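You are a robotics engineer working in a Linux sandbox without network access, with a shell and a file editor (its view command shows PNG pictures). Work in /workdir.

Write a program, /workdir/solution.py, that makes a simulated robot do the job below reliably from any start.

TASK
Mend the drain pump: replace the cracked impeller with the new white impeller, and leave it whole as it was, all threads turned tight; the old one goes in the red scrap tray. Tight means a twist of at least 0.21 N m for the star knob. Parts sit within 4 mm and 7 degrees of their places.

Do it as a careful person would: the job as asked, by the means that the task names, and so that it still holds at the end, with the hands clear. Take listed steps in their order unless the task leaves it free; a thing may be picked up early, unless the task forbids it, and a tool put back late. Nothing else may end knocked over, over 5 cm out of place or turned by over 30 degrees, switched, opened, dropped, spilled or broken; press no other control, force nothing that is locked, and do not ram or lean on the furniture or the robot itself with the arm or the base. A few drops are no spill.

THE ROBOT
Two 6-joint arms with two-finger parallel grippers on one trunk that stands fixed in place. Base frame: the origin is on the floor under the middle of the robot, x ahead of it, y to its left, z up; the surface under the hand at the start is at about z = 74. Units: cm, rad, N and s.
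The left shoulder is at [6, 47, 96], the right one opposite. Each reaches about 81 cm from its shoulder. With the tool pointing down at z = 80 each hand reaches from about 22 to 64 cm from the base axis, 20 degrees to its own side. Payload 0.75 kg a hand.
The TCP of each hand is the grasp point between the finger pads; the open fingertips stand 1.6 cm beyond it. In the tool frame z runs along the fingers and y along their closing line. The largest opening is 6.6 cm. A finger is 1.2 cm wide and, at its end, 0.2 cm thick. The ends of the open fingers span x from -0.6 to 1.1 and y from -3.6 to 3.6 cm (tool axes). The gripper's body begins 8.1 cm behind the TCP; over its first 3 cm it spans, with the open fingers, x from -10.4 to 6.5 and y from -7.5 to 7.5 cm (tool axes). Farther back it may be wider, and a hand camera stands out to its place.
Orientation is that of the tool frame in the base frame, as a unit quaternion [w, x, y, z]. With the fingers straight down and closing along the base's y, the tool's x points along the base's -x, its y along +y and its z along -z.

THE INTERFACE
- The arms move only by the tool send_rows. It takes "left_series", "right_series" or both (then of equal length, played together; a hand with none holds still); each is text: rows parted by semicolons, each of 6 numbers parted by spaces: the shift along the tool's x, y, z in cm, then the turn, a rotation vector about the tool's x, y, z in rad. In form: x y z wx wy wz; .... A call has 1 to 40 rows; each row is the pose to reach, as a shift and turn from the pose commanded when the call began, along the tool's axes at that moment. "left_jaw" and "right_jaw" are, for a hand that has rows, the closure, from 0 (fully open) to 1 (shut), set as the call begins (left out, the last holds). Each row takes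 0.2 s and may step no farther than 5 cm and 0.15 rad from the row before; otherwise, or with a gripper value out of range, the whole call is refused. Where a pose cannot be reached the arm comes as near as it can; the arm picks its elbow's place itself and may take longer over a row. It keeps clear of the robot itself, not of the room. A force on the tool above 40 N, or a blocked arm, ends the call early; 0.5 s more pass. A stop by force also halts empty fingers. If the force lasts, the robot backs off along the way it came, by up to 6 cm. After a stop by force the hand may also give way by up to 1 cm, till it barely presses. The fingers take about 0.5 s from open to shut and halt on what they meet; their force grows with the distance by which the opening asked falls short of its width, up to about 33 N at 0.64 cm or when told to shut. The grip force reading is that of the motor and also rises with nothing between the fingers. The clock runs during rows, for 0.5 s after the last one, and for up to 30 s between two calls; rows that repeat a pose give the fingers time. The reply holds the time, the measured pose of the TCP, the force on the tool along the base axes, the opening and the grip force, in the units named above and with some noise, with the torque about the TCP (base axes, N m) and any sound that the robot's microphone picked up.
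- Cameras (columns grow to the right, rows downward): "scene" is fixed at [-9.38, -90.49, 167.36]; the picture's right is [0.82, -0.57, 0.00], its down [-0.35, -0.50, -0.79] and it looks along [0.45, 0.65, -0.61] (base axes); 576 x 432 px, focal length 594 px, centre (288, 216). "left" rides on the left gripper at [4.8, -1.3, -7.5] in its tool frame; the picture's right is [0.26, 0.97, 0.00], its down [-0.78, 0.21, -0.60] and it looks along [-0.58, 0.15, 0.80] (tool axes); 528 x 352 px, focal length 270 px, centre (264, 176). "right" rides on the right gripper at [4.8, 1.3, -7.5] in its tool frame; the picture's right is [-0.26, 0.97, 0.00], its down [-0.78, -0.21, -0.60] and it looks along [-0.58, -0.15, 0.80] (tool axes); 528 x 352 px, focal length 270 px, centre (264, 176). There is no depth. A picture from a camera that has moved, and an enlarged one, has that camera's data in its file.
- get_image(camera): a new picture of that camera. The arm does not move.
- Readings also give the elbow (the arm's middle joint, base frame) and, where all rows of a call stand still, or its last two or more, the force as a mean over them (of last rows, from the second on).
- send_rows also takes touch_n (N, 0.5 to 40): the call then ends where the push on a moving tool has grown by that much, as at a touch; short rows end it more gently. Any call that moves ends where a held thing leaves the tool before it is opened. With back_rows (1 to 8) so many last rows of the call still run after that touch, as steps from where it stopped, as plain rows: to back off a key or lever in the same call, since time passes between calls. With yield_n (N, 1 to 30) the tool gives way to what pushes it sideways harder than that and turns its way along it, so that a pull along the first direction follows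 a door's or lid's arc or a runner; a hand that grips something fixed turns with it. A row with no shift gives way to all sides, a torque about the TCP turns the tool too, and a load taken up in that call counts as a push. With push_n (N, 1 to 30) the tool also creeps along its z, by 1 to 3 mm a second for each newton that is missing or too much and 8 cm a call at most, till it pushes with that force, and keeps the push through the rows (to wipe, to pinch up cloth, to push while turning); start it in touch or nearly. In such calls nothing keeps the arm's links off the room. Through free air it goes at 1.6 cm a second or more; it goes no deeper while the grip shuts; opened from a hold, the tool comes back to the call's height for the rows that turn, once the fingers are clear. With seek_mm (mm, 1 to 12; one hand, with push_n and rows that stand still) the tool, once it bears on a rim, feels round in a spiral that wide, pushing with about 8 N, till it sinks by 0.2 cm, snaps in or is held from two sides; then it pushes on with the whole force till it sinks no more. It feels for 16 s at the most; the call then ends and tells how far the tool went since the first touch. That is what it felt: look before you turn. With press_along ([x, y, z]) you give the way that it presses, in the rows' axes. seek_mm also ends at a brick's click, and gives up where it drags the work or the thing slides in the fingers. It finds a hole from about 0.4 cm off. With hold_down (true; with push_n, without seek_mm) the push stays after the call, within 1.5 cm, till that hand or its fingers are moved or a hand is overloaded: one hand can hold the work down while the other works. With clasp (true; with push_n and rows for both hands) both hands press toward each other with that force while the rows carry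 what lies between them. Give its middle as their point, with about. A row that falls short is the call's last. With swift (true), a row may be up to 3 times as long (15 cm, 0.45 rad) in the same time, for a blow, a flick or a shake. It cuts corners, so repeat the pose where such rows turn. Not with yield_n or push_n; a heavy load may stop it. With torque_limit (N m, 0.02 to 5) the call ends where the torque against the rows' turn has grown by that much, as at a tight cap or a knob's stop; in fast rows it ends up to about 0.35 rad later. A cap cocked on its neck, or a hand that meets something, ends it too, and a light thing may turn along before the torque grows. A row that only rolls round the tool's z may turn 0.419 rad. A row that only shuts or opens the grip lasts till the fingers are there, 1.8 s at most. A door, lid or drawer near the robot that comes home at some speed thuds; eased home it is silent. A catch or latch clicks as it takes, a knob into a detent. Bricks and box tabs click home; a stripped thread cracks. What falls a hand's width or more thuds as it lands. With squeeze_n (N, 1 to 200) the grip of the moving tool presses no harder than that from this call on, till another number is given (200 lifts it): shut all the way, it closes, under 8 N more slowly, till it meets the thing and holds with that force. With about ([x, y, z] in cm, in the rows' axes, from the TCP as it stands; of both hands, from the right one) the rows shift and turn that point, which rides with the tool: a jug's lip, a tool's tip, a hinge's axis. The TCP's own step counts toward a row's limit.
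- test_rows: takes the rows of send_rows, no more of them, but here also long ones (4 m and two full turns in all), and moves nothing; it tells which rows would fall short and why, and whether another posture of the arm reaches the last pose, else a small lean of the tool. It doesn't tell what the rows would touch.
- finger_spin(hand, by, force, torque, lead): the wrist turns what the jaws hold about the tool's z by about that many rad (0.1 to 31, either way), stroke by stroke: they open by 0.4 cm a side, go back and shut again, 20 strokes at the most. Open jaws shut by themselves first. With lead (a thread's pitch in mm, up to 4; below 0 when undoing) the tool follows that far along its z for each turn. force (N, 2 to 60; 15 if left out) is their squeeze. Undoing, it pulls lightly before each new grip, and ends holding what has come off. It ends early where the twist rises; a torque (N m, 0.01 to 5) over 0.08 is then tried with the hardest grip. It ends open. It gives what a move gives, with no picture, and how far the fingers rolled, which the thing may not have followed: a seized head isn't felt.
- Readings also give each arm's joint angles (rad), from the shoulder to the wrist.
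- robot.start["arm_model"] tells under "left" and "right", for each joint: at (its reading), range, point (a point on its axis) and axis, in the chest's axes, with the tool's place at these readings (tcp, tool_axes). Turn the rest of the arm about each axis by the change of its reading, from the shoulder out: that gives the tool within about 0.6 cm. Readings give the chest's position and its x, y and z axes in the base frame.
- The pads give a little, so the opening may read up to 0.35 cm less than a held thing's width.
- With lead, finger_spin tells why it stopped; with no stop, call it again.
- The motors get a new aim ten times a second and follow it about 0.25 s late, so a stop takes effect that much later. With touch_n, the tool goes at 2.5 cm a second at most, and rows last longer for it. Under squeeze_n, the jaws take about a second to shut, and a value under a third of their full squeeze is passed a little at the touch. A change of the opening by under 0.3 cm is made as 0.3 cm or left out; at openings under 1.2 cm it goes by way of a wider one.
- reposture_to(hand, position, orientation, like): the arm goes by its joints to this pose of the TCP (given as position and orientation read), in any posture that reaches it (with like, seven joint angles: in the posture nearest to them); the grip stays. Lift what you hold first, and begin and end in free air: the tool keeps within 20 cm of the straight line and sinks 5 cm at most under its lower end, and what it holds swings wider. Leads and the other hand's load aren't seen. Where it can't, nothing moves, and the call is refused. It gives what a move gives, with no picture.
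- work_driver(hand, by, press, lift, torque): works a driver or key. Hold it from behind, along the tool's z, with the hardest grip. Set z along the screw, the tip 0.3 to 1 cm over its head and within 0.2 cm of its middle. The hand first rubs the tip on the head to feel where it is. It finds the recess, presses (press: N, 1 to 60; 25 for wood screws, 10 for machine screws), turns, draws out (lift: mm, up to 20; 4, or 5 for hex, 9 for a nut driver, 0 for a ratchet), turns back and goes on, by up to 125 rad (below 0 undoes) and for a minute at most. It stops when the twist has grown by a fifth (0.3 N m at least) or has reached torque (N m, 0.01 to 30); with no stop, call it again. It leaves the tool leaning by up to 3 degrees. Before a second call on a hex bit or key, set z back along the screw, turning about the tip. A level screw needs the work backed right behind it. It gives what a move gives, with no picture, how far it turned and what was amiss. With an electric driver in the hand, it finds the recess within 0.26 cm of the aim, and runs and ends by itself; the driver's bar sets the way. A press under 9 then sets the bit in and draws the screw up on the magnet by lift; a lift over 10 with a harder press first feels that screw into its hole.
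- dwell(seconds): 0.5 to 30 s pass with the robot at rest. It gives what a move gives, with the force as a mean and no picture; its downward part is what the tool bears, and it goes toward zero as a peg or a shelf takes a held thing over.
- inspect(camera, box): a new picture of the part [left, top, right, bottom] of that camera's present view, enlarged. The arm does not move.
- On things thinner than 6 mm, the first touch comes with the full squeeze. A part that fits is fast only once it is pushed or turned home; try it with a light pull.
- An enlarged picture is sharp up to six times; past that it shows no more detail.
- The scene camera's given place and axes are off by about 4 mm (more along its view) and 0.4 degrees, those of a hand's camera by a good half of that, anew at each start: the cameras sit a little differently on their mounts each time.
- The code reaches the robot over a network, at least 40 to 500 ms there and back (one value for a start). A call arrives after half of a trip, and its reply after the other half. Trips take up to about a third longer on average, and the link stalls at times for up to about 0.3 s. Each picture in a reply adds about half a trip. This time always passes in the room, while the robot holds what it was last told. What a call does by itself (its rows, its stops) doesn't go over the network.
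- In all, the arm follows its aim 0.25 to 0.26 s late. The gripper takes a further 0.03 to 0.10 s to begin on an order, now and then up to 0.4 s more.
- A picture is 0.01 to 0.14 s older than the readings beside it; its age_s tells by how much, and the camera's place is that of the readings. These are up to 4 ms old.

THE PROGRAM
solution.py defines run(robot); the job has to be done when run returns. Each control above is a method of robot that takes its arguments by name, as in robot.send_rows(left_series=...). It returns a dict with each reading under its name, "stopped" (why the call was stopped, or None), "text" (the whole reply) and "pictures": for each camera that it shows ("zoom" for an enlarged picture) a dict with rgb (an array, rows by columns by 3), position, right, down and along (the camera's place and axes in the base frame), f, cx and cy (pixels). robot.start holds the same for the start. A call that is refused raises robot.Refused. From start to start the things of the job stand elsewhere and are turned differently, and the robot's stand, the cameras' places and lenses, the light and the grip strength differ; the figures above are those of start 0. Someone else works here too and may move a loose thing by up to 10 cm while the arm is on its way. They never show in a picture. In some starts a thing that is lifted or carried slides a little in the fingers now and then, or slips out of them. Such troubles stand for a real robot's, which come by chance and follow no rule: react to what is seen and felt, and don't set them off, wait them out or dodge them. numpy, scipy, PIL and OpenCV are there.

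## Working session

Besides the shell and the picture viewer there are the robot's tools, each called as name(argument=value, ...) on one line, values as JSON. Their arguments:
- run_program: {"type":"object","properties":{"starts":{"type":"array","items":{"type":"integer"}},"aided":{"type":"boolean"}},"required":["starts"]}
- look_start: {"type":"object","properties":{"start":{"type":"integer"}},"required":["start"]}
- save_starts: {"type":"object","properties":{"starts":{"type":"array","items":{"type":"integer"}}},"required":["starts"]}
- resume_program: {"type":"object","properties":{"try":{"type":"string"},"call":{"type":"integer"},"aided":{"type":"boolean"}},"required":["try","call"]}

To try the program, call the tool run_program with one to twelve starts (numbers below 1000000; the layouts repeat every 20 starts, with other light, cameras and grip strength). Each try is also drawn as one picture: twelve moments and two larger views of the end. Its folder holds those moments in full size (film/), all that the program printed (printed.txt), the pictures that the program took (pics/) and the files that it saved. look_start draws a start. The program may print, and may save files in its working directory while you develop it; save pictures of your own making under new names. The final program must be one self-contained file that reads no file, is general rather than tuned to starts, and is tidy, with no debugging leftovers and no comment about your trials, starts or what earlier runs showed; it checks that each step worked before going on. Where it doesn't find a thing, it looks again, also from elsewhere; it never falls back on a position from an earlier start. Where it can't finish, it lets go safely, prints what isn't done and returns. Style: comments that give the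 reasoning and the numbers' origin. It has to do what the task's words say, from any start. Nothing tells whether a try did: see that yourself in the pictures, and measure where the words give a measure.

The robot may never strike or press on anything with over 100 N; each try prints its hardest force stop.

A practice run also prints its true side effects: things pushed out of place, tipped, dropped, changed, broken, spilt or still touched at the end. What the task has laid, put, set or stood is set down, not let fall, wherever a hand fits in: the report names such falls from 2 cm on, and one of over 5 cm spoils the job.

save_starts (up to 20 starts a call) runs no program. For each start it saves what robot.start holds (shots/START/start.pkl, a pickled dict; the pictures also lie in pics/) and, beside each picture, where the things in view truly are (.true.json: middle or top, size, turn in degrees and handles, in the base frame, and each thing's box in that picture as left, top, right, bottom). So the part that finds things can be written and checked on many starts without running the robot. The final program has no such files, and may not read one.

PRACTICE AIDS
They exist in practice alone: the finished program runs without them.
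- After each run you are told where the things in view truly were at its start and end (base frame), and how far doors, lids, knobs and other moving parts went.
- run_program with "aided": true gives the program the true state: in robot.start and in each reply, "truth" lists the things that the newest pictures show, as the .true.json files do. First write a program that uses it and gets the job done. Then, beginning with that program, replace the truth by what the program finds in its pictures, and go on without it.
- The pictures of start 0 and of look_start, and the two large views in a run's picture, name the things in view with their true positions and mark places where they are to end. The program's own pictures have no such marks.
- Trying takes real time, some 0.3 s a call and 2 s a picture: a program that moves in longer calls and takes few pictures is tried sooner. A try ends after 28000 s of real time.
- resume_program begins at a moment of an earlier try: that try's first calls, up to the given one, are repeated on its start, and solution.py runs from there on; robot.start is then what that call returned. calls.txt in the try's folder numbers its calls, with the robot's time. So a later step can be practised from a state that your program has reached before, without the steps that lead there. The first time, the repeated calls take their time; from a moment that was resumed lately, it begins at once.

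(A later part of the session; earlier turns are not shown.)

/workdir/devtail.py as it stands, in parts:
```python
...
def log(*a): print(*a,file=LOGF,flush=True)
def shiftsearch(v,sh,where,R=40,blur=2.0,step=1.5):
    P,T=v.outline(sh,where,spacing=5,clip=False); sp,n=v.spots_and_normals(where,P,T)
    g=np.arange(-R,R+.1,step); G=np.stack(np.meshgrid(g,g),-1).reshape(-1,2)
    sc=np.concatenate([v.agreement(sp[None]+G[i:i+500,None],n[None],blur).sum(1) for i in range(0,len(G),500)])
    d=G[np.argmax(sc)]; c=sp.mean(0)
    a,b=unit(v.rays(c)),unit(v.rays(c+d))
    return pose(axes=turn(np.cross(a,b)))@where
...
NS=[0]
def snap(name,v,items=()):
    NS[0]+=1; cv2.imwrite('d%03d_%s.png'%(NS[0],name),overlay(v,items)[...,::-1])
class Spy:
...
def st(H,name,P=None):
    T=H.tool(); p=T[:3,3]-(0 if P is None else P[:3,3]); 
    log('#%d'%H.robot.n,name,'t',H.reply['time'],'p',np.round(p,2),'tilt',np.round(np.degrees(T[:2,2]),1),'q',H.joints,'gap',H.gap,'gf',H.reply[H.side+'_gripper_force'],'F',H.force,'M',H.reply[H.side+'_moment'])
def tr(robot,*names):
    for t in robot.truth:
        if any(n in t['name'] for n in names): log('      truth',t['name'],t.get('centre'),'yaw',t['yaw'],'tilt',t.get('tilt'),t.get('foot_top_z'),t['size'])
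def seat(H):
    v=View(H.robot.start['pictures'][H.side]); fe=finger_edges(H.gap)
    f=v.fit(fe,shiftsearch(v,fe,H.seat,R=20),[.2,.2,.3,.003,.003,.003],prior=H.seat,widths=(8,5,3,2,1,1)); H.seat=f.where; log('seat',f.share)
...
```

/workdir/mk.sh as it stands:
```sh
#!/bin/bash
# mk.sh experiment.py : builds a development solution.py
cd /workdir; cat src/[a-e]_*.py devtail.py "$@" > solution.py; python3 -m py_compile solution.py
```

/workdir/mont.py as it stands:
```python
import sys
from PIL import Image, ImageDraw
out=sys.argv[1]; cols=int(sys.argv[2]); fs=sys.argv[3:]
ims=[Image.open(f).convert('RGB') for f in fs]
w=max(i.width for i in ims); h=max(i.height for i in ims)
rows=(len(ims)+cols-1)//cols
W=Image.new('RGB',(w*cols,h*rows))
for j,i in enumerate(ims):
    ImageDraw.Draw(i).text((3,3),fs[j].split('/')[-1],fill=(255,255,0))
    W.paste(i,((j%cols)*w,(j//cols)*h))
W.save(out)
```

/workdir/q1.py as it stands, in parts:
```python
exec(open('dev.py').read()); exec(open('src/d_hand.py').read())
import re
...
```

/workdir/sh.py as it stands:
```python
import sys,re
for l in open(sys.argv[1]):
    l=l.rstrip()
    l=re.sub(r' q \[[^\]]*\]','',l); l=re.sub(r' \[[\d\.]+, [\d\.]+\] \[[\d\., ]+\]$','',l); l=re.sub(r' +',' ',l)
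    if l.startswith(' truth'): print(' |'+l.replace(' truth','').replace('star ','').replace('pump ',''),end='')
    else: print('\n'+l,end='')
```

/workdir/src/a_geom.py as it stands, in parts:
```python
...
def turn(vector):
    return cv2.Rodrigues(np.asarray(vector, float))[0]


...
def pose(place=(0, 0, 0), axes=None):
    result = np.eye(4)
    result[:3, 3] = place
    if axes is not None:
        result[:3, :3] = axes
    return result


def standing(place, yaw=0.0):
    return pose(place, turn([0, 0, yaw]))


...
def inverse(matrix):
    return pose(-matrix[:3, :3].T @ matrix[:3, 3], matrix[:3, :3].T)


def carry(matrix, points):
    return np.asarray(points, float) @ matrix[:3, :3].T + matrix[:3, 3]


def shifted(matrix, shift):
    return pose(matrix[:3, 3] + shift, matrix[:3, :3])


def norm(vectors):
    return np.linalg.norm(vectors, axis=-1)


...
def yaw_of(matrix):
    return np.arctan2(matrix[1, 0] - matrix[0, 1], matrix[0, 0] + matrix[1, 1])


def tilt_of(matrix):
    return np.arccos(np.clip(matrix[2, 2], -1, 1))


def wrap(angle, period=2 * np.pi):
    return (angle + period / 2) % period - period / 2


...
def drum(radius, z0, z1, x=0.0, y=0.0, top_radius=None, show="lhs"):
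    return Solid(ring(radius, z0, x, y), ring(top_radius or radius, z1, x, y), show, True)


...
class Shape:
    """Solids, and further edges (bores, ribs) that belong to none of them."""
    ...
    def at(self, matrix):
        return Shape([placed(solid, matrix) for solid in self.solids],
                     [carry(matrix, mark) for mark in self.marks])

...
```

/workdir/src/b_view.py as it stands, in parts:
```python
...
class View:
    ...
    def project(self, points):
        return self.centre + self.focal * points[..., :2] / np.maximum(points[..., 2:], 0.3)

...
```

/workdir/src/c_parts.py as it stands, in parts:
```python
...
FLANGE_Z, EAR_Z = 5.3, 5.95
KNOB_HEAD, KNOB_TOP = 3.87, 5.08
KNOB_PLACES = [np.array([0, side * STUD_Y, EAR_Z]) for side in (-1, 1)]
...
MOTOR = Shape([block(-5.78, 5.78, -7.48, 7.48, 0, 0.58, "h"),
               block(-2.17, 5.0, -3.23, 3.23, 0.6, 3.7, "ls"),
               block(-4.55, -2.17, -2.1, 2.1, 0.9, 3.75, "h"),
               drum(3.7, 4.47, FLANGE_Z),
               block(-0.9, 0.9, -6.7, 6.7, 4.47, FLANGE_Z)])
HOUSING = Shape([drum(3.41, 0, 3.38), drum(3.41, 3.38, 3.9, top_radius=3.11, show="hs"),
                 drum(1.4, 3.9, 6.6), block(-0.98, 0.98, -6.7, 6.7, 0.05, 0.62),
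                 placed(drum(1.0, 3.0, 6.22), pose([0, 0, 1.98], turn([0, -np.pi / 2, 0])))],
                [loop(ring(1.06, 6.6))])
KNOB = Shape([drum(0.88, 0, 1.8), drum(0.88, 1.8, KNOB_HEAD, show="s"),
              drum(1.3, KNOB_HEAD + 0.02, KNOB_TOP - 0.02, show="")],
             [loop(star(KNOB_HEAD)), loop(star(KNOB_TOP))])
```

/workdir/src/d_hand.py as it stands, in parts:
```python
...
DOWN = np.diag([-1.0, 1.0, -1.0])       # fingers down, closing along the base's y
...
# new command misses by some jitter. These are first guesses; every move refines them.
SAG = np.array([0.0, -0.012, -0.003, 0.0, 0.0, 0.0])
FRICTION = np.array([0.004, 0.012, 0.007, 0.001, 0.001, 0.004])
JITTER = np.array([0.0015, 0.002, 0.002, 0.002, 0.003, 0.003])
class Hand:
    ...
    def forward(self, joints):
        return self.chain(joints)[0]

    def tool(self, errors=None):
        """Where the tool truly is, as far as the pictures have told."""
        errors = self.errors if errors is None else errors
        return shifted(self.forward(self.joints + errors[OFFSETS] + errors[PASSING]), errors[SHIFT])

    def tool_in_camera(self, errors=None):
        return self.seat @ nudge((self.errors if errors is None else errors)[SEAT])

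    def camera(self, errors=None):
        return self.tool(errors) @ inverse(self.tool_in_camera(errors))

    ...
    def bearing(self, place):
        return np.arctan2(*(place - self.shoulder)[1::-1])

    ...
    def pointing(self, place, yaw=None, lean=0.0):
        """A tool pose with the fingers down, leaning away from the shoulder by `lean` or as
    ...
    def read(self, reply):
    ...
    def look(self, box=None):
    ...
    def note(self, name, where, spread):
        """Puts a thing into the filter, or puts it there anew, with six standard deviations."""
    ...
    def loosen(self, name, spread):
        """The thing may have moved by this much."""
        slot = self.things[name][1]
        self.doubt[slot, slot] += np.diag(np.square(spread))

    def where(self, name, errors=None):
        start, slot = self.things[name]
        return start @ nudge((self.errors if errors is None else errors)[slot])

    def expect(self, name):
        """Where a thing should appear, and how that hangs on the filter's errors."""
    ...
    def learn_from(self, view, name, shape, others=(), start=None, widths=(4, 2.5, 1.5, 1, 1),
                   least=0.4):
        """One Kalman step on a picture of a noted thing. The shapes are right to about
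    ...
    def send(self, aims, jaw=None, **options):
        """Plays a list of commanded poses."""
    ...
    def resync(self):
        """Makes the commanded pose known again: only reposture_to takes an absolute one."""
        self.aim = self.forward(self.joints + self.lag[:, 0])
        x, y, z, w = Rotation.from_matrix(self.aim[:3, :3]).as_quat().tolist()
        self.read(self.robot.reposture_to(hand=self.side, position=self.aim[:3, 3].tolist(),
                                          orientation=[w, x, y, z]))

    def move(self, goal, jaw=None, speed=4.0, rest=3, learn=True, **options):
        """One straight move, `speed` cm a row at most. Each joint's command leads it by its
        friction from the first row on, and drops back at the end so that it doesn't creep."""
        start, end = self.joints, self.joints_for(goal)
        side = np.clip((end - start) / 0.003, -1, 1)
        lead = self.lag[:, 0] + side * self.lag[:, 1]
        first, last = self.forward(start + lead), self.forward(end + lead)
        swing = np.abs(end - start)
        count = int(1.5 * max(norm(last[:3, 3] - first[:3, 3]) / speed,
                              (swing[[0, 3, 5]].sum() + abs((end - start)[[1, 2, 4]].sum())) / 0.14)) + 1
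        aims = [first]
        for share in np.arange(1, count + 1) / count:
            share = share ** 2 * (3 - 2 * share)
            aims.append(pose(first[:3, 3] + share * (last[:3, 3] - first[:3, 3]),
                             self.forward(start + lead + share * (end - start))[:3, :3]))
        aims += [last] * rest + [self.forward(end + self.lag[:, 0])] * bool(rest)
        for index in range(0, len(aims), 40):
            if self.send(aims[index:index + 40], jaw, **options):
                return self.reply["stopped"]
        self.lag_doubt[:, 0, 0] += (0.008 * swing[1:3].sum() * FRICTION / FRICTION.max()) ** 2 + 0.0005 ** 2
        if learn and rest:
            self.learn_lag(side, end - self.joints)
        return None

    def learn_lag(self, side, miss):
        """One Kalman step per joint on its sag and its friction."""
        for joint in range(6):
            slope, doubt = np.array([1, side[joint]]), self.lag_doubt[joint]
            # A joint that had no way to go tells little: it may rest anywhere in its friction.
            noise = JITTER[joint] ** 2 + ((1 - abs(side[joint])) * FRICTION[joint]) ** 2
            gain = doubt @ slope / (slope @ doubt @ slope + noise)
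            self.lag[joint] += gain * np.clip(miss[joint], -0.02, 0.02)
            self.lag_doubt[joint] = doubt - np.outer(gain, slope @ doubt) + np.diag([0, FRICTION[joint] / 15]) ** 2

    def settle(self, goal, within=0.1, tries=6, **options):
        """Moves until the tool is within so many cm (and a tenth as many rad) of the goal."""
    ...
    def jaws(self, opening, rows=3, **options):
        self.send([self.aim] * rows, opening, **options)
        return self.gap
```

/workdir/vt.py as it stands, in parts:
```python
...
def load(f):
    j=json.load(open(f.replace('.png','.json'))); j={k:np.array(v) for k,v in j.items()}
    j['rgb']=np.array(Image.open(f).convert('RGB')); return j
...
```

```bash
cd /workdir && cat runs/013_start14/log.txt | cut -c1-200; cut -c1-50 runs/013_start7/log.txt | paste - - ; tail -1 runs/013_start7/log.txt
```

```text
far  -0.19  0.02 -0.39 |   0   4   7   2   0   3 | sag   0 -15  -8  -2   0  -2 | fr   4  11   8   1   1   4
down -0.17 -0.02 -0.20 |   0   0   7   0  -2   1 | sag   0 -15 -11  -2   1  -2 | fr   4  11   6   1   1   4
same -0.09 -0.02 -0.06 |   0   0   2   0   2  -1 | sag   0 -15 -12  -2   1  -2 | fr   4  11   6   1   1   4
same  0.11 -0.05  0.08 |   0   0  -3  -2   0   1 | sag   1 -15 -11  -1   1  -2 | fr   4  11   6   1   1   4
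adj  -0.01 -0.02 -0.06 |   0   0   2  -2  -2  -1 | sag   1 -15 -12  -1   1  -2 | fr   4  11   5   1   1   4
same -0.02  0.02  0.05 |   0   0  -2   0   5  -1 | sag   0 -15 -12  -1   1  -2 | fr   4  11   5   1   1   4
dn15  0.06  0.05 -0.03 |   0   4  -6   2   4  -1 | sag   0 -15 -10  -1   0  -2 | fr   4   9   7   1   1   4
up15 -0.05 -0.02 -0.38 |   0   8   0  -2   0  -1 | sag   0 -19 -10  -1   0  -1 | fr   4  13   6   1   1   4
far   0.18  0.03  0.23 |   2  -4  -2  -2  -5   4 | sag  -1 -16  -9   0   1  -2 | fr   4  13   7   1   1   4
down  0.05  0.06 -0.12 |   2   2   1   0  -5  -2 | sag  -1 -17  -9   0   2  -2 | fr   4  12   7   1   1   4
same -0.01  0.10  0.00 |   2  -1   1   2  -1  -2 | sag  -1 -17  -9  -1   2  -1 | fr   4  12   7   1   1   4
same -0.07  0.06  0.00 |   2  -1   1   0   2  -1 | sag  -2 -17  -9  -1   1  -1 | fr   4  12   7   1   1   4
adj  -0.04  0.02 -0.07 |   1   1   1  -2   1  -1 | sag  -2 -17  -9   0   1  -1 | fr   4  11   7   1   1   4
same -0.03 -0.03  0.01 |  -1  -1   1   0   1  -1 | sag  -2 -17  -9   0   1  -1 | fr   4  11   7   1   1   4
dn15 -0.01  0.00 -0.08 |  -1   3  -2   2   2  -1 | sag  -2 -18  -9  -1   1   0 | fr   5  10   7   1   1   4
up15  0.16  0.01  0.04 |  -1   1  -3   2  -2  -1 | sag  -2 -18  -8  -1   1   0 | fr   5  11   6   1   1   4
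far   0.20 -0.16  0.33 |  -7 -10  -2   3  -2  -4 | sag   2 -10  -7  -2   1   1 | fr   4  10   7   1   1   4
down -0.10  0.11  0.04 |   5  -1  -1  -3   7   4 | sag   0 -10  -6  -1   0   0 | fr   2  11   7   1   1   4
same -0.04  0.08  0.04 |   4  -1  -1  -3   4   3 | sag  -1 -10  -6   0  -1  -1 | fr   3  11   7   1   1   5
same -0.08  0.08  0.04 |   4  -1  -1  -3   6   3 | sag  -2 -10  -6   0  -1  -1 | fr   3  11   7   1   1   5
adj   0.05 -0.04  0.04 |   0   0  -3  -3   3   3 | sag  -2 -10  -5   1  -2  -2 | fr   3  11   7   1   1   5
same -0.08 -0.00  0.00 |   0   0  -1   0   5   3 | sag  -2 -10  -5   1  -3  -2 | fr   4  11   7   1   1   5
dn15  0.01 -0.04 -0.16 |  -2   8  -4   2   2  -8 | sag  -2 -12  -4   0  -3  -1 | fr   4   8   7   1   1   5
up15  0.06 -0.10 -0.03 |  -2   0   1  -3  -6   3 | sag  -1 -12  -5   1  -2  -2 | fr   4   8   8   1   1   4
far  -0.21 -0.10 -0.26 |  -4   2   6   3  -1  -2 | sag   1 -14 -10   0  -2  -1 | fr   4   8   8   1   1   4
down  0.02  0.15  0.12 |   3  -2  -1   0   2  -2 | sag   0 -12 -10   0  -2   0 | fr   4   8   8   1   2   4
same -0.00 -0.06  0.03 |  -1   0  -1  -2   2  -2 | sag   0 -12 -10   1  -2   0 | fr   4   8   8   1   2   5
same  0.04 -0.06  0.03 |  -1   0  -1  -2   0  -1 | sag   0 -12  -9   1  -2   1 | fr   4   8   8   1   2   5
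adj  -0.02  0.08 -0.11 |   1   0   4   3  -7  -2 | sag   0 -12 -11   0  -1   1 | fr   4   8   9   1   2   5
same  0.20 -0.00  0.17 |   1   0  -7  -2   2   1 | sag   0 -12  -9   1  -1   1 | fr   4   8   8   1   2   5
dn15 -0.14  0.06 -0.03 |   1  -2   4   2   0   1 | sag   0 -12 -11   0  -1   1 | fr   4   9   7   1   2   5
up15  0.04  0.06 -0.40 |   1  12  -5   2  -1   1 | sag   0 -17 -10   0  -1   1 | fr   4  14   6   1   2   5
far  -0.09  0.02  0.51 |   0 -12   2   2   4   1 | sag   0 -10 -10   0  -2   1 | fr   4  12   7   1   2   5
down -0.00 -0.05 -0.53 |   0  14  -5  -2   3  -1 | sag   0 -16  -8   0  -2   1 | fr   4   8   8   1   2   5
same -0.03  0.02 -0.48 |   0  10   0   2  -2  -1 | sag   0 -19  -8   0  -2   1 | fr   4  11   8   1   2   5
same  0.01 -0.05 -0.24 |   0   5   0  -2  -2   1 | sag   0 -20  -8   0  -2   1 | fr   4  12   8   1   2   5
adj  -0.03  0.03 -0.02 |   1   0   0   0   1  -1 | sag   0 -21  -8   0  -2   1 | fr   4  12   8   1   2   5
same -0.03  0.03 -0.02 |   1   0   0   0   1  -1 | sag   0 -21  -8   0  -2   1 | fr   4  12   8   1   2   5
dn15  0.09  0.03 -0.12 |   1   3  -2   0  -3  -1 | sag   0 -21  -8   0  -1   1 | fr   4  11   8   1   2   5
up15  0.14  0.07 -0.02 |   1   3  -5   2  -1  -1 | sag   0 -22  -7   0  -1   2 | fr   4  12   7   1   2   5
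far  -0.43 -0.01 -0.51 |   0   4  11   0   6   3 |	down  0.15  0.02 -0.05 |   0   5  -7   2   2  -8 |
same  0.19  0.02 -0.09 |   0   3  -2   2  -7  -2 |	same  0.12  0.02 -0.15 |   0   3   0   2  -7  -2 |
adj  -0.01  0.06 -0.15 |   0   3   0   2   0  -1 |	same  0.09 -0.03 -0.05 |   0   1   0  -3  -4   4 |
dn15 -0.06 -0.02 -0.08 |   0   1   1  -2   0   4 |	up15  0.03 -0.02  0.09 |   0  -2   0  -2   0  -2 |
far   0.03  0.12  0.29 |   5  -7   0  -3   0   6 |	down -0.11 -0.07 -0.20 |   0   5   1  -3   2  -1 |
same -0.03  0.02 -0.08 |   0   2   1   2  -1   1 |	same -0.03 -0.02 -0.08 |   0   2   1   0  -1  -1 |
adj   0.00  0.02  0.06 |   1  -1  -2  -2   3   1 |	same -0.04 -0.06  0.06 |  -1  -1  -2  -2   5   1 |
dn15  0.07 -0.03 -0.08 |  -1   3  -2   0  -2  -1 |	up15  0.07  0.01  0.01 |  -1  -1   0   2  -4  -1 |
far   0.22 -0.06  0.27 |  -3  -8  -2   2  -4  -1 |	down -0.15 -0.13 -0.10 |  -2   1   3  -5   0   6 |
same  0.02  0.04 -0.02 |   0   1  -1   3   0  -2 |	same -0.02  0.04 -0.02 |   0   1  -1   3   2  -4 |
adj   0.11 -0.09  0.04 |  -4   0  -3   3   0  -4 |	same  0.02  0.05  0.00 |   1   0  -1   2   0  -2 |
dn15  0.00  0.05 -0.03 |   1   1   0   2  -1   4 |	up15  0.16  0.05 -0.02 |   1   2  -3   2  -4  -1 |
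far  -0.31  0.09 -0.48 |   3   6   9  -3  -1   4 |	down  0.22 -0.06 -0.06 |  -1   5  -6  -2  -3  -2 |
same -0.02 -0.06 -0.02 |  -1   0   1  -2  -1   1 |	same -0.02 -0.06 -0.02 |  -1   0   1  -2  -1   1 |
adj   0.18 -0.00  0.15 |   1  -2  -3  -2  -3   1 |	same -0.21  0.06  0.03 |   1  -2   2   2   7  -1 |
dn15  0.01 -0.02  0.09 |   1  -2  -1  -3   2  -1 |	up15  0.00  0.03 -0.01 |   1   0   0   0  -1  -1 |
far  -0.13 -0.05  0.29 |  -2 -10   6   3   0   3 |	down  0.14  0.02  0.05 |   0   3  -7   2   3   3 |
same -0.04  0.02 -0.12 |   0   0   4   2  -4  -1 |	same  0.23  0.02  0.19 |   0   0  -7   2   0  -1 |
adj  -0.04  0.07 -0.17 |   1   2   3   2  -3   1 |	same  0.01 -0.02  0.03 |   1   0  -1  -3   2   1 |
dn15  0.02  0.04  0.14 |   1  -1  -3   0   4   1 |	up15 -0.12  0.04 -0.17 |   1   2   3   0   1   1 |
up15 -0.12  0.04 -0.17 |   1   2   3   0   1   1 | sag   0 -21  -8  -1   1   1 | fr   6  12   7   2   1   4
```

```bash
cd /workdir && python3 - <<'E'
s=open('src/d_hand.py').read()
s=s.replace("""        lead = self.lag[:, 0] + side * self.lag[:, 1]
        first, last = self.forward(start + lead), self.forward(end + lead)
""","""        sag, friction = self.lag_at(end)
        lead = sag + side * friction
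        first, last = self.forward(start + lead), self.forward(end + lead)
""")
s=s.replace("[self.forward(end + self.lag[:, 0])] * bool(rest)","[self.forward(end + sag)] * bool(rest)")
s=s.replace("self.aim = self.forward(self.joints + self.lag[:, 0])","self.aim = self.forward(self.joints + self.lag_at(self.joints)[0])")
s=s.replace('''    def learn_lag(self''','''    def lag_at(self, joints):
        """Sag and friction; the shoulder's grow with the reach, and are noted as at 44 cm."""
        reach = norm((self.forward(joints)[:3, 3] - self.shoulder)[:2])
        return self.lag.T * [1, reach / 44, 1, 1, 1, 1]

    def learn_lag(self''')
s=s.replace("SAG = np.array([0.0, -0.012, -0.003, 0.0, 0.0, 0.0])","SAG = np.array([0.0, -0.017, -0.008, 0.0, 0.0, 0.0])").replace("FRICTION = np.array([0.004, 0.012, 0.007,","FRICTION = np.array([0.004, 0.011, 0.006,")
open('src/d_hand.py','w').write(s)
s=open('devtail.py').read()
s+='''
def ckpt(robot,name,*hands,**more):
    d=dict(n=robot.n,hands=[{k:v for k,v in h.__dict__.items() if k not in('robot','reply')} for h in hands],more=more)
    pickle.dump(d,open('ck_%s.pkl'%name,'wb')); log('CKPT',name,robot.n)
def restore(robot,path):
    d=pickle.load(open(path,'rb')); hs=[]
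    for st_ in d['hands']:
        h=Hand.__new__(Hand); h.__dict__.update(st_); h.robot=robot; h.reply=robot.start; hs.append(h)
    return hs,d['more']
KEEP=[]
def keep(H,name,v):
    NS[0]+=1; fn='k%03d_%s'%(NS[0],name); cv2.imwrite(fn+'.png',v.rgb[...,::-1])
    KEEP.append(dict(file=fn,f=v.focal,c=v.centre,cam=H.camera(),tic=H.tool_in_camera(),gap=H.gap,things={k:H.where(k) for k in H.things},truth=H.robot.truth)); pickle.dump(KEEP,open('keep.pkl','wb'))
'''
open('devtail.py','w').write(s)
E
cat > base5.py <<'E'
STUDS=Shape([drum(0.3,5.3,7.0,y=y,show='hs') for y in (-5.7,5.7)])
SHANK=Shape(KNOB.solids)
def pumpshape(housing=True,knobs=(0,1)):
    s=MOTOR+(HOUSING.at(pose([0,0,FLANGE_Z])) if housing else Shape([]))
    for k in knobs: s=s+SHANK.at(pose(KNOB_PLACES[k]))
    return s
def see(H,shape,name='pump',R=0,others=(),tag=None):
    v=H.look(); w,_=H.expect(name)
    f=H.learn_from(v,name,shape,others=others,start=shiftsearch(v,shape,w,R=R,blur=2.5,step=2) if R else None,widths=(6,6,4,3,2,1.5,1) if R else (4,2.5,1.5,1,1))
    P=H.where(name); log('   see',name,'%.2f'%f.share,f.count,P[:3,3],'%.3f'%yaw_of(P),'%.3f'%tilt_of(P))
    if tag: snap(tag,v,[(shape,f.where)]+list(others))
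    return v,f
def roll(H,angle,jaw,wait,step=0.4,**o):
    n=int(np.ceil(abs(angle)/step)); a0=H.aim
    return H.send([a0]*wait+[a0@pose(axes=turn([0,0,angle*(i+1)/n])) for i in range(n)],jaw,**o)
def around(H,shape,R):
    c=H.where('pump')[:3,3]; b=H.bearing(c)
    for i,(d,yaw,lean) in enumerate([([-7,0,22],0,0.1),([-3,-3,19],1.0,0.0),([-3,3,19],-1.0,0.0),([-9,0,17],0.2,0.45)]):
        H.move(H.pointing(c+turn([0,0,b])@d,b+yaw,lean),jaw=6.6); see(H,shape,R=R if i==0 else 10)
    log(H.errors[:15])
def carry_pump(H,shape,to):
    P=H.where('pump'); top=P[:3,3]+[0,0,11.2]
    G=H.pointing(top,yaw_of(P)+np.pi/2)
    H.move(shifted(G,[0,0,5]),jaw=4.6); see(H,shape); H.settle(shifted(G,[0,0,2.8]),tries=2); H.settle(G,tries=2); see(H,shape,tag='gripp')
    H.jaws(0,6,squeeze_n=200); st(H,'gripped')
    held=inverse(H.tool())@H.where('pump')
    G=H.tool(); H.move(shifted(G,[0,0,2]),speed=0.5); st(H,'lift'); H.loosen('pump',[.2,.2,1,.05,.05,.05]); see(H,shape,R=20,tag='lift'); tr(H.robot,'motor')
    H.move(shifted(G,[0,0,2]),speed=0.5); st(H,'lift')
    G=to@inverse(held); H.move(shifted(G,[0,0,2]),speed=1.5); st(H,'over'); H.note('pump',H.tool()@held,[.5,.5,.5,.1,.1,.05]); see(H,shape,R=10,tag='over'); tr(H.robot,'motor')
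    H.move(shifted(G,[0,0,-0.1]),speed=0.4,learn=False); st(H,'down'); H.lag[:,0]=SAG; H.move(G,learn=False);st(H,'down'); H.jaws(4.6,4); st(H,'open'); H.move(shifted(G,[0,0,6]))
    H.note('pump',to,[.5,.5,.01,.001,.001,.05])
def unscrew(H,k,shape,lobe=0.655):
    P=H.where('pump'); K=carry(P,KNOB_PLACES[k]); b=H.bearing(K)
    yaw=b+wrap(yaw_of(P)+lobe+np.pi/6-b,np.pi/3)-2*np.pi/3
    def G(rise): return H.pointing(carry(H.where('pump'),KNOB_PLACES[k])+[0,0,(KNOB_HEAD+KNOB_TOP)/2+0.7+rise],yaw)
    H.move(G(5),jaw=4.2); see(H,shape); H.settle(G(2.4),tries=3); see(H,shape); 
    for it in range(11):
        H.settle(G(0.067*it),tries=4,within=0.12); st(H,'at',H.where('pump'))
        roll(H,-4*np.pi/3,0,6,squeeze_n=30 if it==0 else 10); st(H,'stroke',H.where('pump'))
        if it==10: break
        roll(H,4*np.pi/3,4.2,3)
        H.loosen('pump',[.1,.1,0,0,0,.02]); see(H,shape); tr(H.robot,'knob','motor')
    T=H.tool(); H.move(shifted(T,[0,0,1.5]),speed=0.4); st(H,'lift',H.where('pump')); v,f=see(H,shape,tag='lift'); keep(H,'lift',v); tr(H.robot,'knob','motor')
    return inverse(T)@standing(K+[0,0,0.65],yaw_of(T@DOWN4))
DOWN4=pose(axes=DOWN)
def park(H,held,place,opening,yaw=None,up=6,name=''):
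    T=H.tool(); height=(T@held)[2,3]; z=89.5-height+T[2,3]
    G=H.pointing(np.r_[place,74+T[2,3]-height],yaw)
    H.move(shifted(T,[0,0,max(0.5,up-(height-74))+0.0]),speed=2); z=H.tool()[2,3]
    H.move(H.pointing(np.r_[place,z],yaw),speed=3); H.move(shifted(G,[0,0,0.8]),speed=2); v=H.look(); keep(H,'held'+name,v)
    H.move(shifted(G,[0,0,-0.25]),speed=0.3,learn=False); st(H,'down'); H.jaws(opening,4); H.move(shifted(G,[0,0,4]),speed=1.5); v=H.look(); keep(H,'parked'+name,v)
    H.move(H.pointing(np.r_[place,91],yaw))
E
cat > exp5.py <<'E'
def run(robot):
    robot=Spy(robot); H=Hand(robot,'right'); seat(H); H.resync()
    T={t['name']:t for t in robot.start['truth']}
    c=np.array(T['pump motor']['centre']); c[2]=74; H.note('pump',pose(c),[.5,.5,.01,.001,.001,.03])
    ALL=pumpshape(); around(H,ALL,45)
    carry_pump(H,ALL,standing([36,-15,74])); around(H,ALL,20); tr(robot,'motor'); ckpt(robot,'moved',H)
    held=unscrew(H,0,pumpshape(True,(1,))); park(H,held,[36,-31],4.2,up=8); tr(robot,'knob')
    held=unscrew(H,1,pumpshape(True,())); park(H,held,[30,-31],4.2,up=13); tr(robot,'knob'); ckpt(robot,'knobs',H)
E
./mk.sh base5.py exp5.py
```

```text
(no output)
```

run_program(starts=[14], aided=true)

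```text
start 14: the program ran to its end; ended at 392 s after 163 calls; force stops 0; side effects: none; picture: runs/014_start14/film.png
truly, at the start (base frame, cm): pump motor middle [49.0, -9.0, 77.5], turned -90.0 degrees; pump housing middle [47.6, -9.0, 82.6], turned -90.0 degrees; white impeller middle [53.0, -30.5, 75.8], turned -90.0 degrees; star knob middle [49.0, -3.3, 82.5], turned -90.0 degrees; star knob middle [49.0, -14.7, 82.5], turned -90.0 degrees; scrap top [51.4, 20.8, 74.4], turned -78.0 degrees; red scrap tray middle [51.4, 20.8, 75.2], turned -78.0 degrees; spares board middle [53.0, -34.0, 75.1], turned -90.0 degrees
truly, at the end (base frame, cm): pump motor middle [36.1, -14.9, 77.5], turned -90.0 degrees; pump housing middle [34.6, -14.9, 82.6], turned -90.0 degrees; white impeller middle [53.0, -30.5, 75.8], turned -90.0 degrees; star knob middle [30.4, -30.7, 76.5], turned -132.0 degrees; star knob middle [34.3, -32.2, 75.3], turned -90.0 degrees; scrap top [51.4, 20.8, 74.4], turned -78.0 degrees; spares board middle [53.0, -34.0, 75.1], turned -90.0 degrees; red scrap tray middle [51.4, 20.8, 75.2], turned -78.0 degrees
```

```bash
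cd /workdir && python3 sh.py runs/014_start14/log.txt | cut -c1-250 | sed 's/tilt None//g' | head -70
```

```text
seat 0.9914065587427472
 see pump 0.85 612 [48.856 -9.197 74. ] 0.010 0.000
 see pump 0.86 602 [48.859 -9.177 74. ] -0.001 0.000
 see pump 0.86 708 [48.878 -9.149 74. ] -0.004 0.000
 see pump 0.85 678 [48.879 -9.141 74. ] -0.005 0.000
[ 0.007 0.006 -0.001 -0.037 0.025 0.048 0.174 0.203 0.105 0.023 0.003 -0.002 0. -0.002 -0. ]
 see pump 0.83 716 [48.885 -9.135 74. ] -0.005 0.000
 see pump 0.83 730 [48.884 -9.137 74. ] -0.005 0.000
#17 gripped t 36.0 p [48.94 -9.23 85.51] tilt [0.1 0.1] gap 2.55 gf 33.0 F [ 0. -1.7 -0.4] M [-0.07, 0.22, 0.06]
#18 lift t 39.0 p [48.51 -9.55 86.13] tilt [-1.3 -0.9] gap 2.55 gf 33.0 F [ 1.7 2.9 -12.9] M [0.04, 0.02, 0.02]
 see pump 0.53 650 [48.57 -9.331 74.734] -0.004 0.022 | motor [48.4, -9.4, 78.1] yaw -90.0 tilt 1
#20 lift t 41.8 p [48.61 -9.47 86.26] tilt [-1. -0.7] gap 2.55 gf 33.3 F [ 3.4 2.3 -13.4] M [0.0, 0.0, 0.02]
#21 over t 46.2 p [ 35.75 -15.38 86.65] tilt [-0.6 -0.8] gap 2.59 gf 33.7 F [ 0.9 1.4 -13.6] M [-0.01, 0.09, -0.03]
 see pump 0.84 650 [ 35.685 -15.318 75.127] 0.004 0.016 | motor [35.8, -15.2, 78.5] yaw -90.0 tilt 1
#23 down t 49.2 p [ 35.91 -15.21 85.62] tilt [-0.4 -0.2] gap 2.55 gf 33.3 F [-3.3 -2.5 -8. ] M [-0.03, 0.1, -0.02]
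#24 down t 51.0 p [ 35.94 -15.19 85.53] tilt [-0.3 -0.1] gap 2.55 gf 32.5 F [-4.2 -3.7 3.3] M [0.03, -0.11, -0.07]
#25 open t 52.6 p [ 36.15 -14.95 85.53] tilt [0.3 0.5] gap 4.58 gf 0.0 F [ 1.4 1.4 -0.3] M [-0.01, 0.06, 0.01]
 see pump 0.86 614 [ 35.893 -15.113 74. ] -0.003 0.000
 see pump 0.86 636 [ 35.908 -15.099 74. ] -0.003 0.000
 see pump 0.87 707 [ 35.906 -15.089 74. ] -0.003 0.000
 see pump 0.86 668 [ 35.907 -15.096 74. ] -0.003 0.000
[ 0.008 0.006 -0.001 -0.036 0.024 0.05 0.136 0.112 0.063 0.044 0.004 -0.006 0. -0.003 -0. ] | motor [36.1, -14.9, 77.5] yaw -90.0 tilt 0
CKPT moved 34
 see pump 0.81 296 [ 35.914 -15.091 74. ] -0.004 0.000
 see pump 0.72 359 [ 35.911 -15.095 74. ] -0.003 0.000
#42 at t 92.0 p [-0.02 -5.64 11.16] tilt [0. 0.] gap 4.17 gf 0.1 F [ 1. 1.5 -1.5] M [0.03, 0.0, 0.02]
#43 stroke t 96.2 p [ 0.07 -5.67 11.2 ] tilt [0.1 0.2] gap 3.04 gf 32.9 F [ 1.4 1.9 -0.4] M [0.16, 0.22, -0.05]
 see pump 0.71 451 [ 35.92 -15.065 74. ] -0.006 0.000 | motor [36.1, -14.9, 77.5] yaw -90.0 tilt 0 | knob [36.1, -9.2, 82.5] yaw -90.0 tilt 0 | knob [36.1, -20.6, 82.6] yaw 150.0 tilt 0
#46 at t 101.8 p [-0.05 -5.75 11.22] tilt [-0.1 -0. ] gap 4.17 gf 0.1 F [-0.2 0.4 0.4] M [0.03, 0.0, -0.01]
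#47 stroke t 106.5 p [-0.02 -5.77 11.3 ] tilt [-0.1 0. ] gap 3.11 gf 8.8 F [-1.4 -1.6 2.5] M [0.11, -0.02, -0.07]
 see pump 0.70 456 [ 35.925 -15.126 74. ] -0.004 0.000 | motor [36.1, -14.9, 77.5] yaw -90.0 tilt 0 | knob [36.1, -9.2, 82.5] yaw -90.0 tilt 0 | knob [36.1, -20.6, 82.7] yaw 29.0 tilt 0
#50 at t 112.1 p [-0.03 -5.71 11.3 ] tilt [-0. -0.] gap 4.23 gf 0.0 F [ 0.6 1.9 -0.8] M [-0.05, 0.01, -0.04]
#51 stroke t 116.9 p [-0.01 -5.65 11.41] tilt [-0. 0.2] gap 3.11 gf 8.9 F [-1.4 -1.2 0.2] M [0.05, 0.06, -0.06]
 see pump 0.70 450 [ 35.922 -15.092 74. ] -0.004 0.000 | motor [36.1, -14.9, 77.5] yaw -90.0 tilt 0 | knob [36.1, -9.2, 82.5] yaw -90.0 tilt 0 | knob [36.1, -20.6, 82.7] yaw -92.0 tilt 0
#54 at t 122.4 p [-0. -5.75 11.4 ] tilt [ 0.1 -0. ] gap 4.23 gf 0.1 F [-0.7 -0.2 -0.6] M [0.06, -0.05, 0.01]
#55 stroke t 127.2 p [-0.07 -5.74 11.4 ] tilt [-0.2 0. ] gap 3.11 gf 9.5 F [-2.3 0.3 2.9] M [0.06, -0.04, -0.1]
 see pump 0.70 448 [ 35.892 -15.12 74. ] -0.002 0.000 | motor [36.1, -14.9, 77.5] yaw -90.0 tilt 0 | knob [36.1, -9.2, 82.5] yaw -90.0 tilt 0 | knob [36.1, -20.6, 82.8] yaw 148.0 tilt 0
#58 at t 132.8 p [-0.03 -5.71 11.41] tilt [-0.1 0. ] gap 4.23 gf 0.0 F [-0.4 -0.1 0.3] M [-0.03, -0.03, -0.02]
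#59 stroke t 137.6 p [ 0.03 -5.7 11.48] tilt [0.1 0.1] gap 3.11 gf 8.7 F [-0.9 0. 0.7] M [0.08, 0.11, -0.13]
 see pump 0.71 449 [ 35.912 -15.118 74. ] -0.000 0.000 | motor [36.1, -14.9, 77.5] yaw -90.0 tilt 0 | knob [36.1, -9.2, 82.5] yaw -90.0 tilt 0 | knob [36.1, -20.6, 82.9] yaw 27.0 tilt 0
#62 at t 143.1 p [ 0. -5.77 11.49] tilt [ 0.1 -0.1] gap 4.23 gf 0.1 F [ 0.1 -0.7 -0.5] M [-0.02, 0.0, -0.03]
#63 stroke t 148.1 p [-0.05 -5.71 11.58] tilt [-0.2 0. ] gap 3.11 gf 8.4 F [-1.8 -1.5 2.4] M [0.12, -0.01, -0.08]
 see pump 0.67 445 [ 35.952 -15.138 74. ] -0.003 0.000 | motor [36.1, -14.9, 77.5] yaw -90.0 tilt 0 | knob [36.1, -9.2, 82.5] yaw -90.0 tilt 0 | knob [36.1, -20.6, 82.9] yaw -94.0 tilt 0
#66 at t 153.7 p [-0.06 -5.66 11.58] tilt [-0. 0.1] gap 4.23 gf 0.1 F [ 0.6 0.4 -0.2] M [-0.06, 0.07, 0.02]
#67 stroke t 158.5 p [-0.01 -5.72 11.58] tilt [-0.1 0.1] gap 3.11 gf 8.4 F [-1.5 -0.3 -0.4] M [0.03, 0.03, -0.04]
 see pump 0.73 430 [ 35.968 -15.103 74. ] -0.010 0.000 | motor [36.1, -14.9, 77.5] yaw -90.0 tilt 0 | knob [36.1, -9.2, 82.5] yaw -90.0 tilt 0 | knob [36.1, -20.6, 83.0] yaw 146.0 tilt 0
#73 at t 169.3 p [-0.11 -5.66 11.63] tilt [-0. -0.1] gap 4.23 gf 0.1 F [ 0.4 0.8 -1.4] M [0.02, -0.01, -0.03]
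#74 stroke t 174.1 p [ 0.02 -5.68 11.76] tilt [0.1 0.1] gap 3.11 gf 8.5 F [-0.1 0.4 2.1] M [0.06, 0.04, -0.04]
 see pump 0.72 432 [ 35.965 -15.096 74. ] -0.007 0.000 | motor [36.1, -14.9, 77.5] yaw -90.0 tilt 0 | knob [36.1, -9.2, 82.5] yaw -90.0 tilt 0 | knob [36.1, -20.6, 83.1] yaw 25.0 tilt 0
#77 at t 179.7 p [-0.04 -5.71 11.74] tilt [-0. -0.1] gap 4.23 gf 0.0 F [ 0. 1.3 -0.6] M [-0.03, 0.04, 0.03]
#78 stroke t 184.5 p [-0.01 -5.69 11.74] tilt [-0. 0.1] gap 3.11 gf 8.3 F [-1.5 -0.6 2.8] M [0.09, -0.03, -0.06]
 see pump 0.70 433 [ 35.929 -15.094 74. ] -0.003 0.000 | motor [36.1, -14.9, 77.5] yaw -90.0 tilt 0 | knob [36.1, -9.2, 82.5] yaw -90.0 tilt 0 | knob [36.1, -20.6, 83.1] yaw -96.0 tilt 0
#81 at t 190.2 p [ 0.01 -5.66 11.75] tilt [0. 0.1] gap 4.2 gf 0.0 F [ 0. -0.5 0.2] M [0.02, -0.05, 0.08]
#82 stroke t 195.0 p [ 0.08 -5.71 11.83] tilt [0.2 0. ] gap 3.11 gf 8.4 F [0.1 0.4 0.3] M [0.03, 0.06, -0.09]
 see pump 0.71 439 [ 35.98 -15.122 74. ] -0.001 0.000 | motor [36.1, -15.0, 77.5] yaw -90.0 tilt 0 | knob [36.1, -9.3, 82.5] yaw -90.0 tilt 0 | knob [36.1, -20.6, 83.1] yaw 143.0 tilt 0
#85 at t 200.5 p [-0. -5.64 11.82] tilt [0.2 0.1] gap 4.2 gf 0.1 F [ 0.3 -0.2 -0.3] M [-0.04, 0.03, 0.08]
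#86 stroke t 205.5 p [-0.1 -5.76 11.82] tilt [-0.2 -0.2] gap 3.11 gf 8.6 F [ 1. -0.9 -0.7] M [-0.09, 0.1, -0.01]
#87 lift t 208.3 p [ 0.12 -5.72 13.45] tilt [0.3 0.1] gap 3.11 gf 8.2 F [ 1.5 0.8 -0.3] M [0.02, -0.04, 0.02]
 see pump 0.78 746 [ 35.966 -15.125 74. ] -0.000 0.000 | motor [36.1, -15.0, 77.5] yaw -90.0 tilt 0 | knob [36.1, -9.3, 82.5] yaw -90.0 tilt 0 | knob [36.2, -20.7, 84.8] yaw 21.0 tilt 2
 #91 send_rows {} stopped in row 7 (right hand): the held thing left the tool; the commanded pose is now the measured one
#93 down t 223.7 p [ 37.41 -30.04 80.65] tilt [3. 1.9] gap 0.0 gf 26.1 F [ 2.1 2. 11.5] M [-0.01, -0.05, 0.0] | knob [36.1, -9.3, 82.5] yaw -90.0 tilt 0 | knob [34.3, -32.2, 75.3] yaw -90.0 tilt 81
 see pump 0.79 562 [ 35.965 -15.119 74. ] -0.001 0.000
 see pump 0.78 578 [ 35.971 -15.109 74. ] -0.001 0.000
#105 at t 246.7 p [ 0.08 5.74 11.2 ] tilt [0.2 0. ] gap 4.2 gf 0.0 F [ 1.6 1.6 -0.6] M [0.02, -0.01, 0.0]
#106 stroke t 250.9 p [-0.05 5.78 11.3 ] tilt [-0. 0.1] gap 3.04 gf 32.6 F [-1.1 -2. 2.6] M [0.41, 0.14, -0.04]
 see pump 0.75 581 [ 35.941 -15.024 74. ] -0.005 0.000 | motor [36.1, -14.9, 77.5] yaw -90.0 tilt 0 | knob [36.1, -9.2, 82.6] yaw 149.0 tilt 0 | knob [34.3, -32.2, 75.3] yaw -90.0 tilt 81
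#112 at t 261.9 p [ 0. 5.73 11.18] tilt [0. 0.1] gap 4.17 gf 0.1 F [-0.4 -0.8 -0.7] M [0.04, -0.06, -0.01]
#113 stroke t 266.8 p [ 0. 5.64 11.18] tilt [-0. -0.1] gap 3.11 gf 8.5 F [-1.6 -0.9 1.3] M [-0.09, 0.03, -0.07]
 see pump 0.73 576 [ 35.932 -15.035 74. ] -0.004 0.000 | motor [36.1, -14.9, 77.5] yaw -90.0 tilt 0 | knob [36.0, -9.2, 82.7] yaw 29.0 tilt 0 | knob [34.3, -32.2, 75.3] yaw -90.0 tilt 81
```

```bash
cd /workdir && python3 sh.py runs/014_start14/log.txt | cut -c1-250 | tail -7; ls runs/014_start14; python3 mont.py m0.png 3 runs/014_start14/[dk]0*.png
```

```text
 see pump 0.72 585 [ 35.95 -15.027 74. ] -0.008 0.000 | motor [36.1, -14.9, 77.5] yaw -90.0 tilt 0 | knob [36.1, -9.2, 83.1] yaw 143.0 tilt 0 | knob [34.3, -32.2, 75.3] yaw -90.0 tilt 81
#151 at t 360.8 p [-0.01 5.71 11.88] tilt [-0. -0.1] gap 4.2 gf 0.0 F [-2.2 -1.9 -0.3] M [0.02, -0.04, 0.06]
#152 stroke t 365.8 p [ 0.08 5.71 11.94] tilt [ 0.1 -0.1] gap 3.11 gf 8.7 F [-1. -0.2 0.4] M [-0.07, 0.03, -0.07]
#153 lift t 368.6 p [ 0.06 5.73 13.39] tilt [0.1 0.1] gap 3.11 gf 9.0 F [-0.3 0.7 -2.2] M [0.0, -0.03, 0.01]
 see pump 0.68 601 [ 35.951 -15.026 74. ] -0.008 0.000 | motor [36.1, -14.9, 77.5] yaw -90.0 tilt 0 | knob [36.0, -9.2, 84.7] yaw 22.0 tilt 1 | knob [34.3, -32.2, 75.3] yaw -90.0 tilt 81
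#159 down t 385.3 p [ 30.02 -30.88 79.3 ] tilt [0.3 0.2] gap 3.11 gf 8.8 F [-1.5 -1. 1.6] M [-0.03, 0.08, 0.0] | knob [30.4, -30.7, 76.5] yaw -132.0 tilt 0 | knob [34.3, -32.2, 75.3] yaw -90.0 tilt 81
CKPT knobs 163
calls.txt
ck_knobs.pkl
ck_moved.pkl
d001_gripp.png
d002_lift.png
d003_over.png
d004_lift.png
d008_lift.png
film
film.png
k005_lift.png
k006_held.png
k007_parked.png
k009_lift.png
k010_held.png
k011_parked.png
keep.pkl
log.txt
pics
printed.txt
solution.py
```

View /workdir/m0.png

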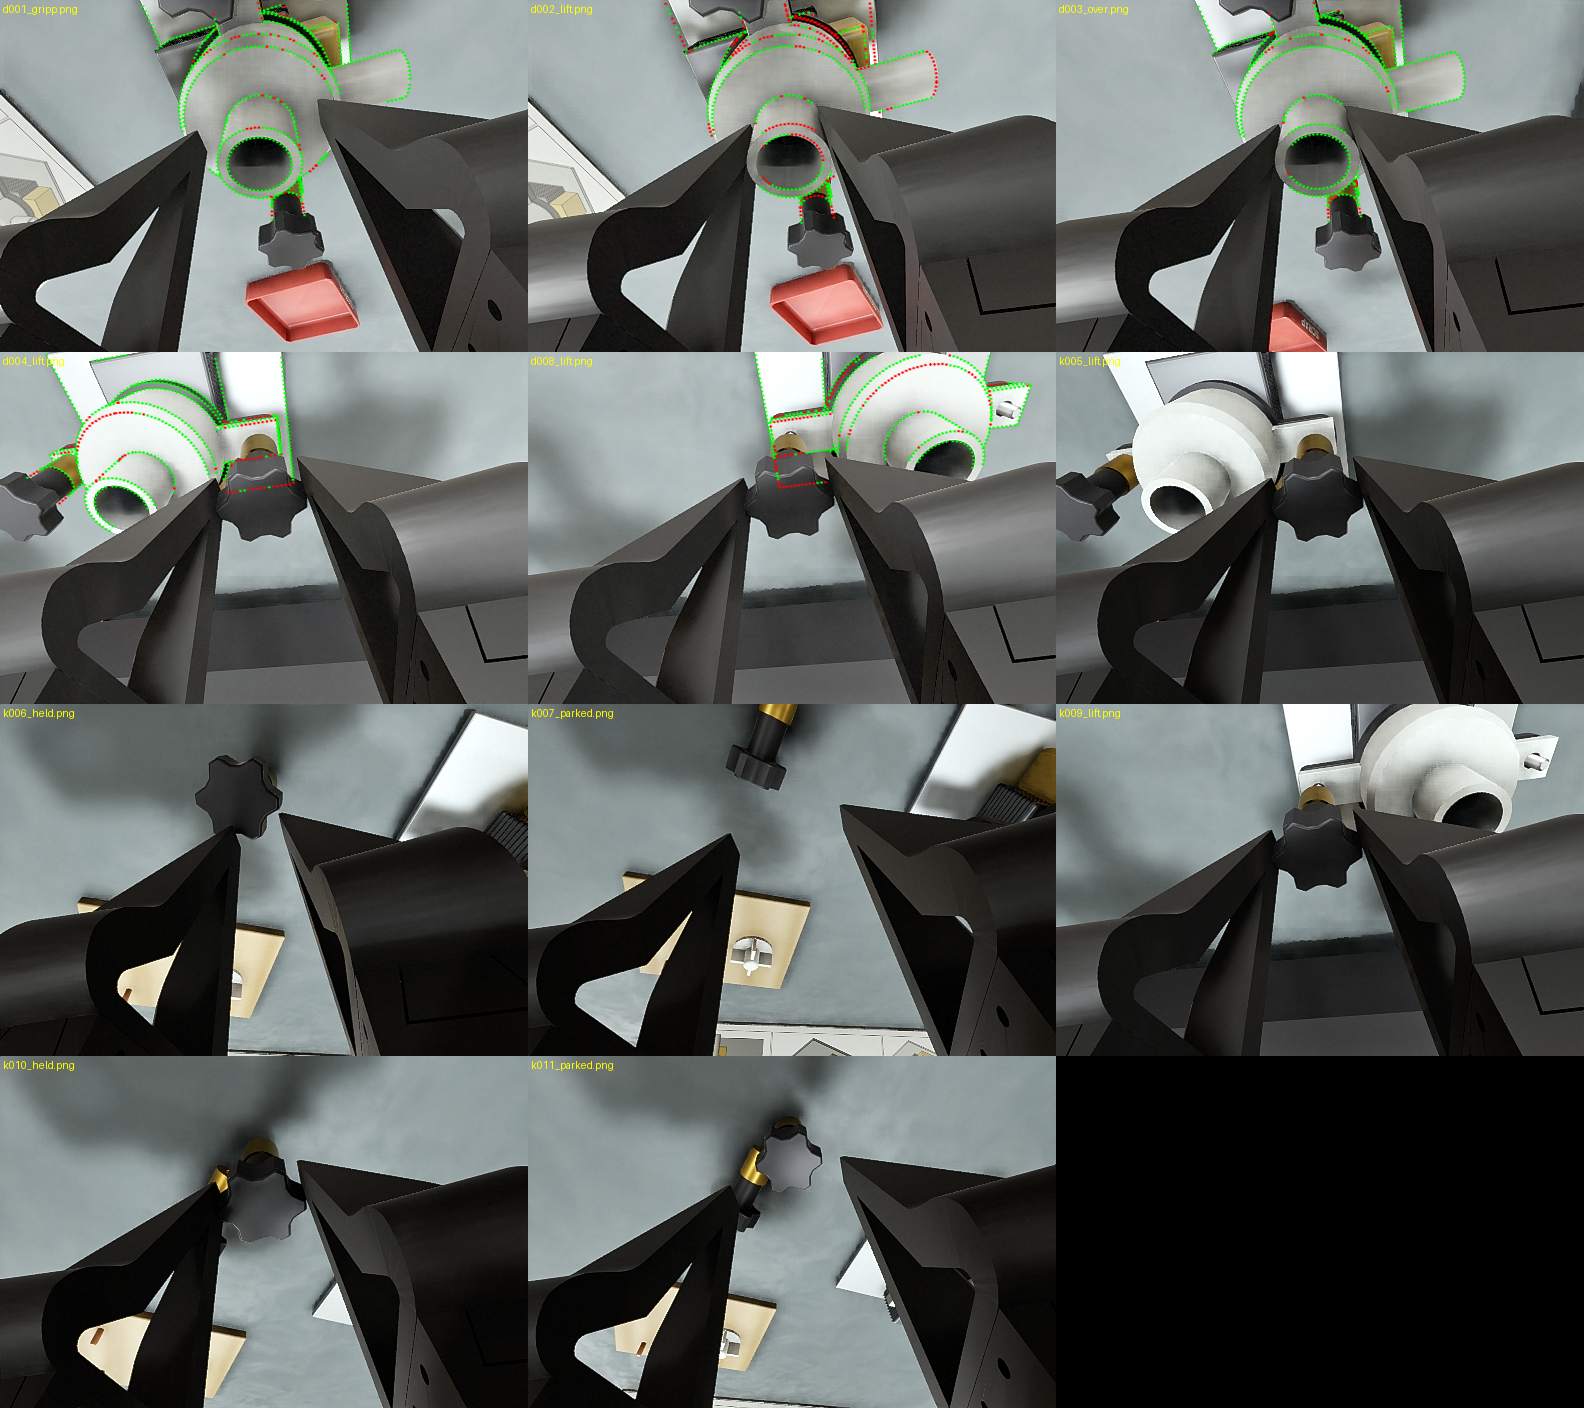

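```bash
cd /workdir && cat > exp6.py <<'E'
def run(robot):
    robot=Spy(robot); (H,),_=restore(robot,'/workdir/runs/014_start14/ck_knobs.pkl'); robot.n=163
    sh=pumpshape(True,())+STUDS
    P=H.where('pump'); c=P[:3,3]; G=H.pointing(c+[0,0,11.2],0.0)
    H.move(shifted(G,[0,0,5]),jaw=4.6); v,f=see(H,sh); keep(H,'housing',v); H.settle(shifted(G,[0,0,2.8]),tries=2); H.settle(G,tries=3)
    H.jaws(0,6,squeeze_n=25); st(H,'gripped'); T=H.tool(); held=inverse(T)@H.where('pump')@pose([0,0,5.3])
    for z in (1,2,4.5):
        H.move(shifted(T,[0,0,z]),speed=0.5); st(H,'lift'); v=H.look(); keep(H,'hlift',v); tr(robot,'housing','guard','motor')
    park(H,held,[30,-42],4.6,yaw=0.0,up=11,name='H'); tr(robot,'housing')
    sh=MOTOR+STUDS
    def views(tag):
        for d,yaw,lean in (([-4,0,14],0,0),([0,-3,13],1.4,0),([-5,-4,10],0.7,0.6)):
            H.move(H.pointing(c+d,yaw,lean),jaw=6.6); v,f=see(H,sh); keep(H,tag,v)
            u=v.project(carry(f.where,[0,0,6.3])); u=np.clip(u,[105,70],[423,282]); keep(H,tag+'z',H.look([u[0]-105,u[1]-70,u[0]+105,u[1]+70]))
    views('guard')
    G=H.pointing(H.where('pump')[:3,3]+[0,0,7.9],0.0); H.settle(shifted(G,[0,0,2.5]),tries=2); H.settle(G,tries=3)
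    H.jaws(0,6,squeeze_n=12); st(H,'gripped'); T=H.tool(); held=inverse(T)@H.where('pump')@pose([0,0,5.3])
    for z in (1,4):
        H.move(shifted(T,[0,0,z]),speed=0.5); st(H,'lift'); v=H.look(); keep(H,'glift',v); tr(robot,'guard','motor','cracked')
    park(H,held,[42,-29],6.6,yaw=0.0,up=10,name='G'); tr(robot,'guard')
    views('imp'); tr(robot,'cracked'); ckpt(robot,'open',H)
E
./mk.sh base5.py exp6.py
```

```text
(no output)
```

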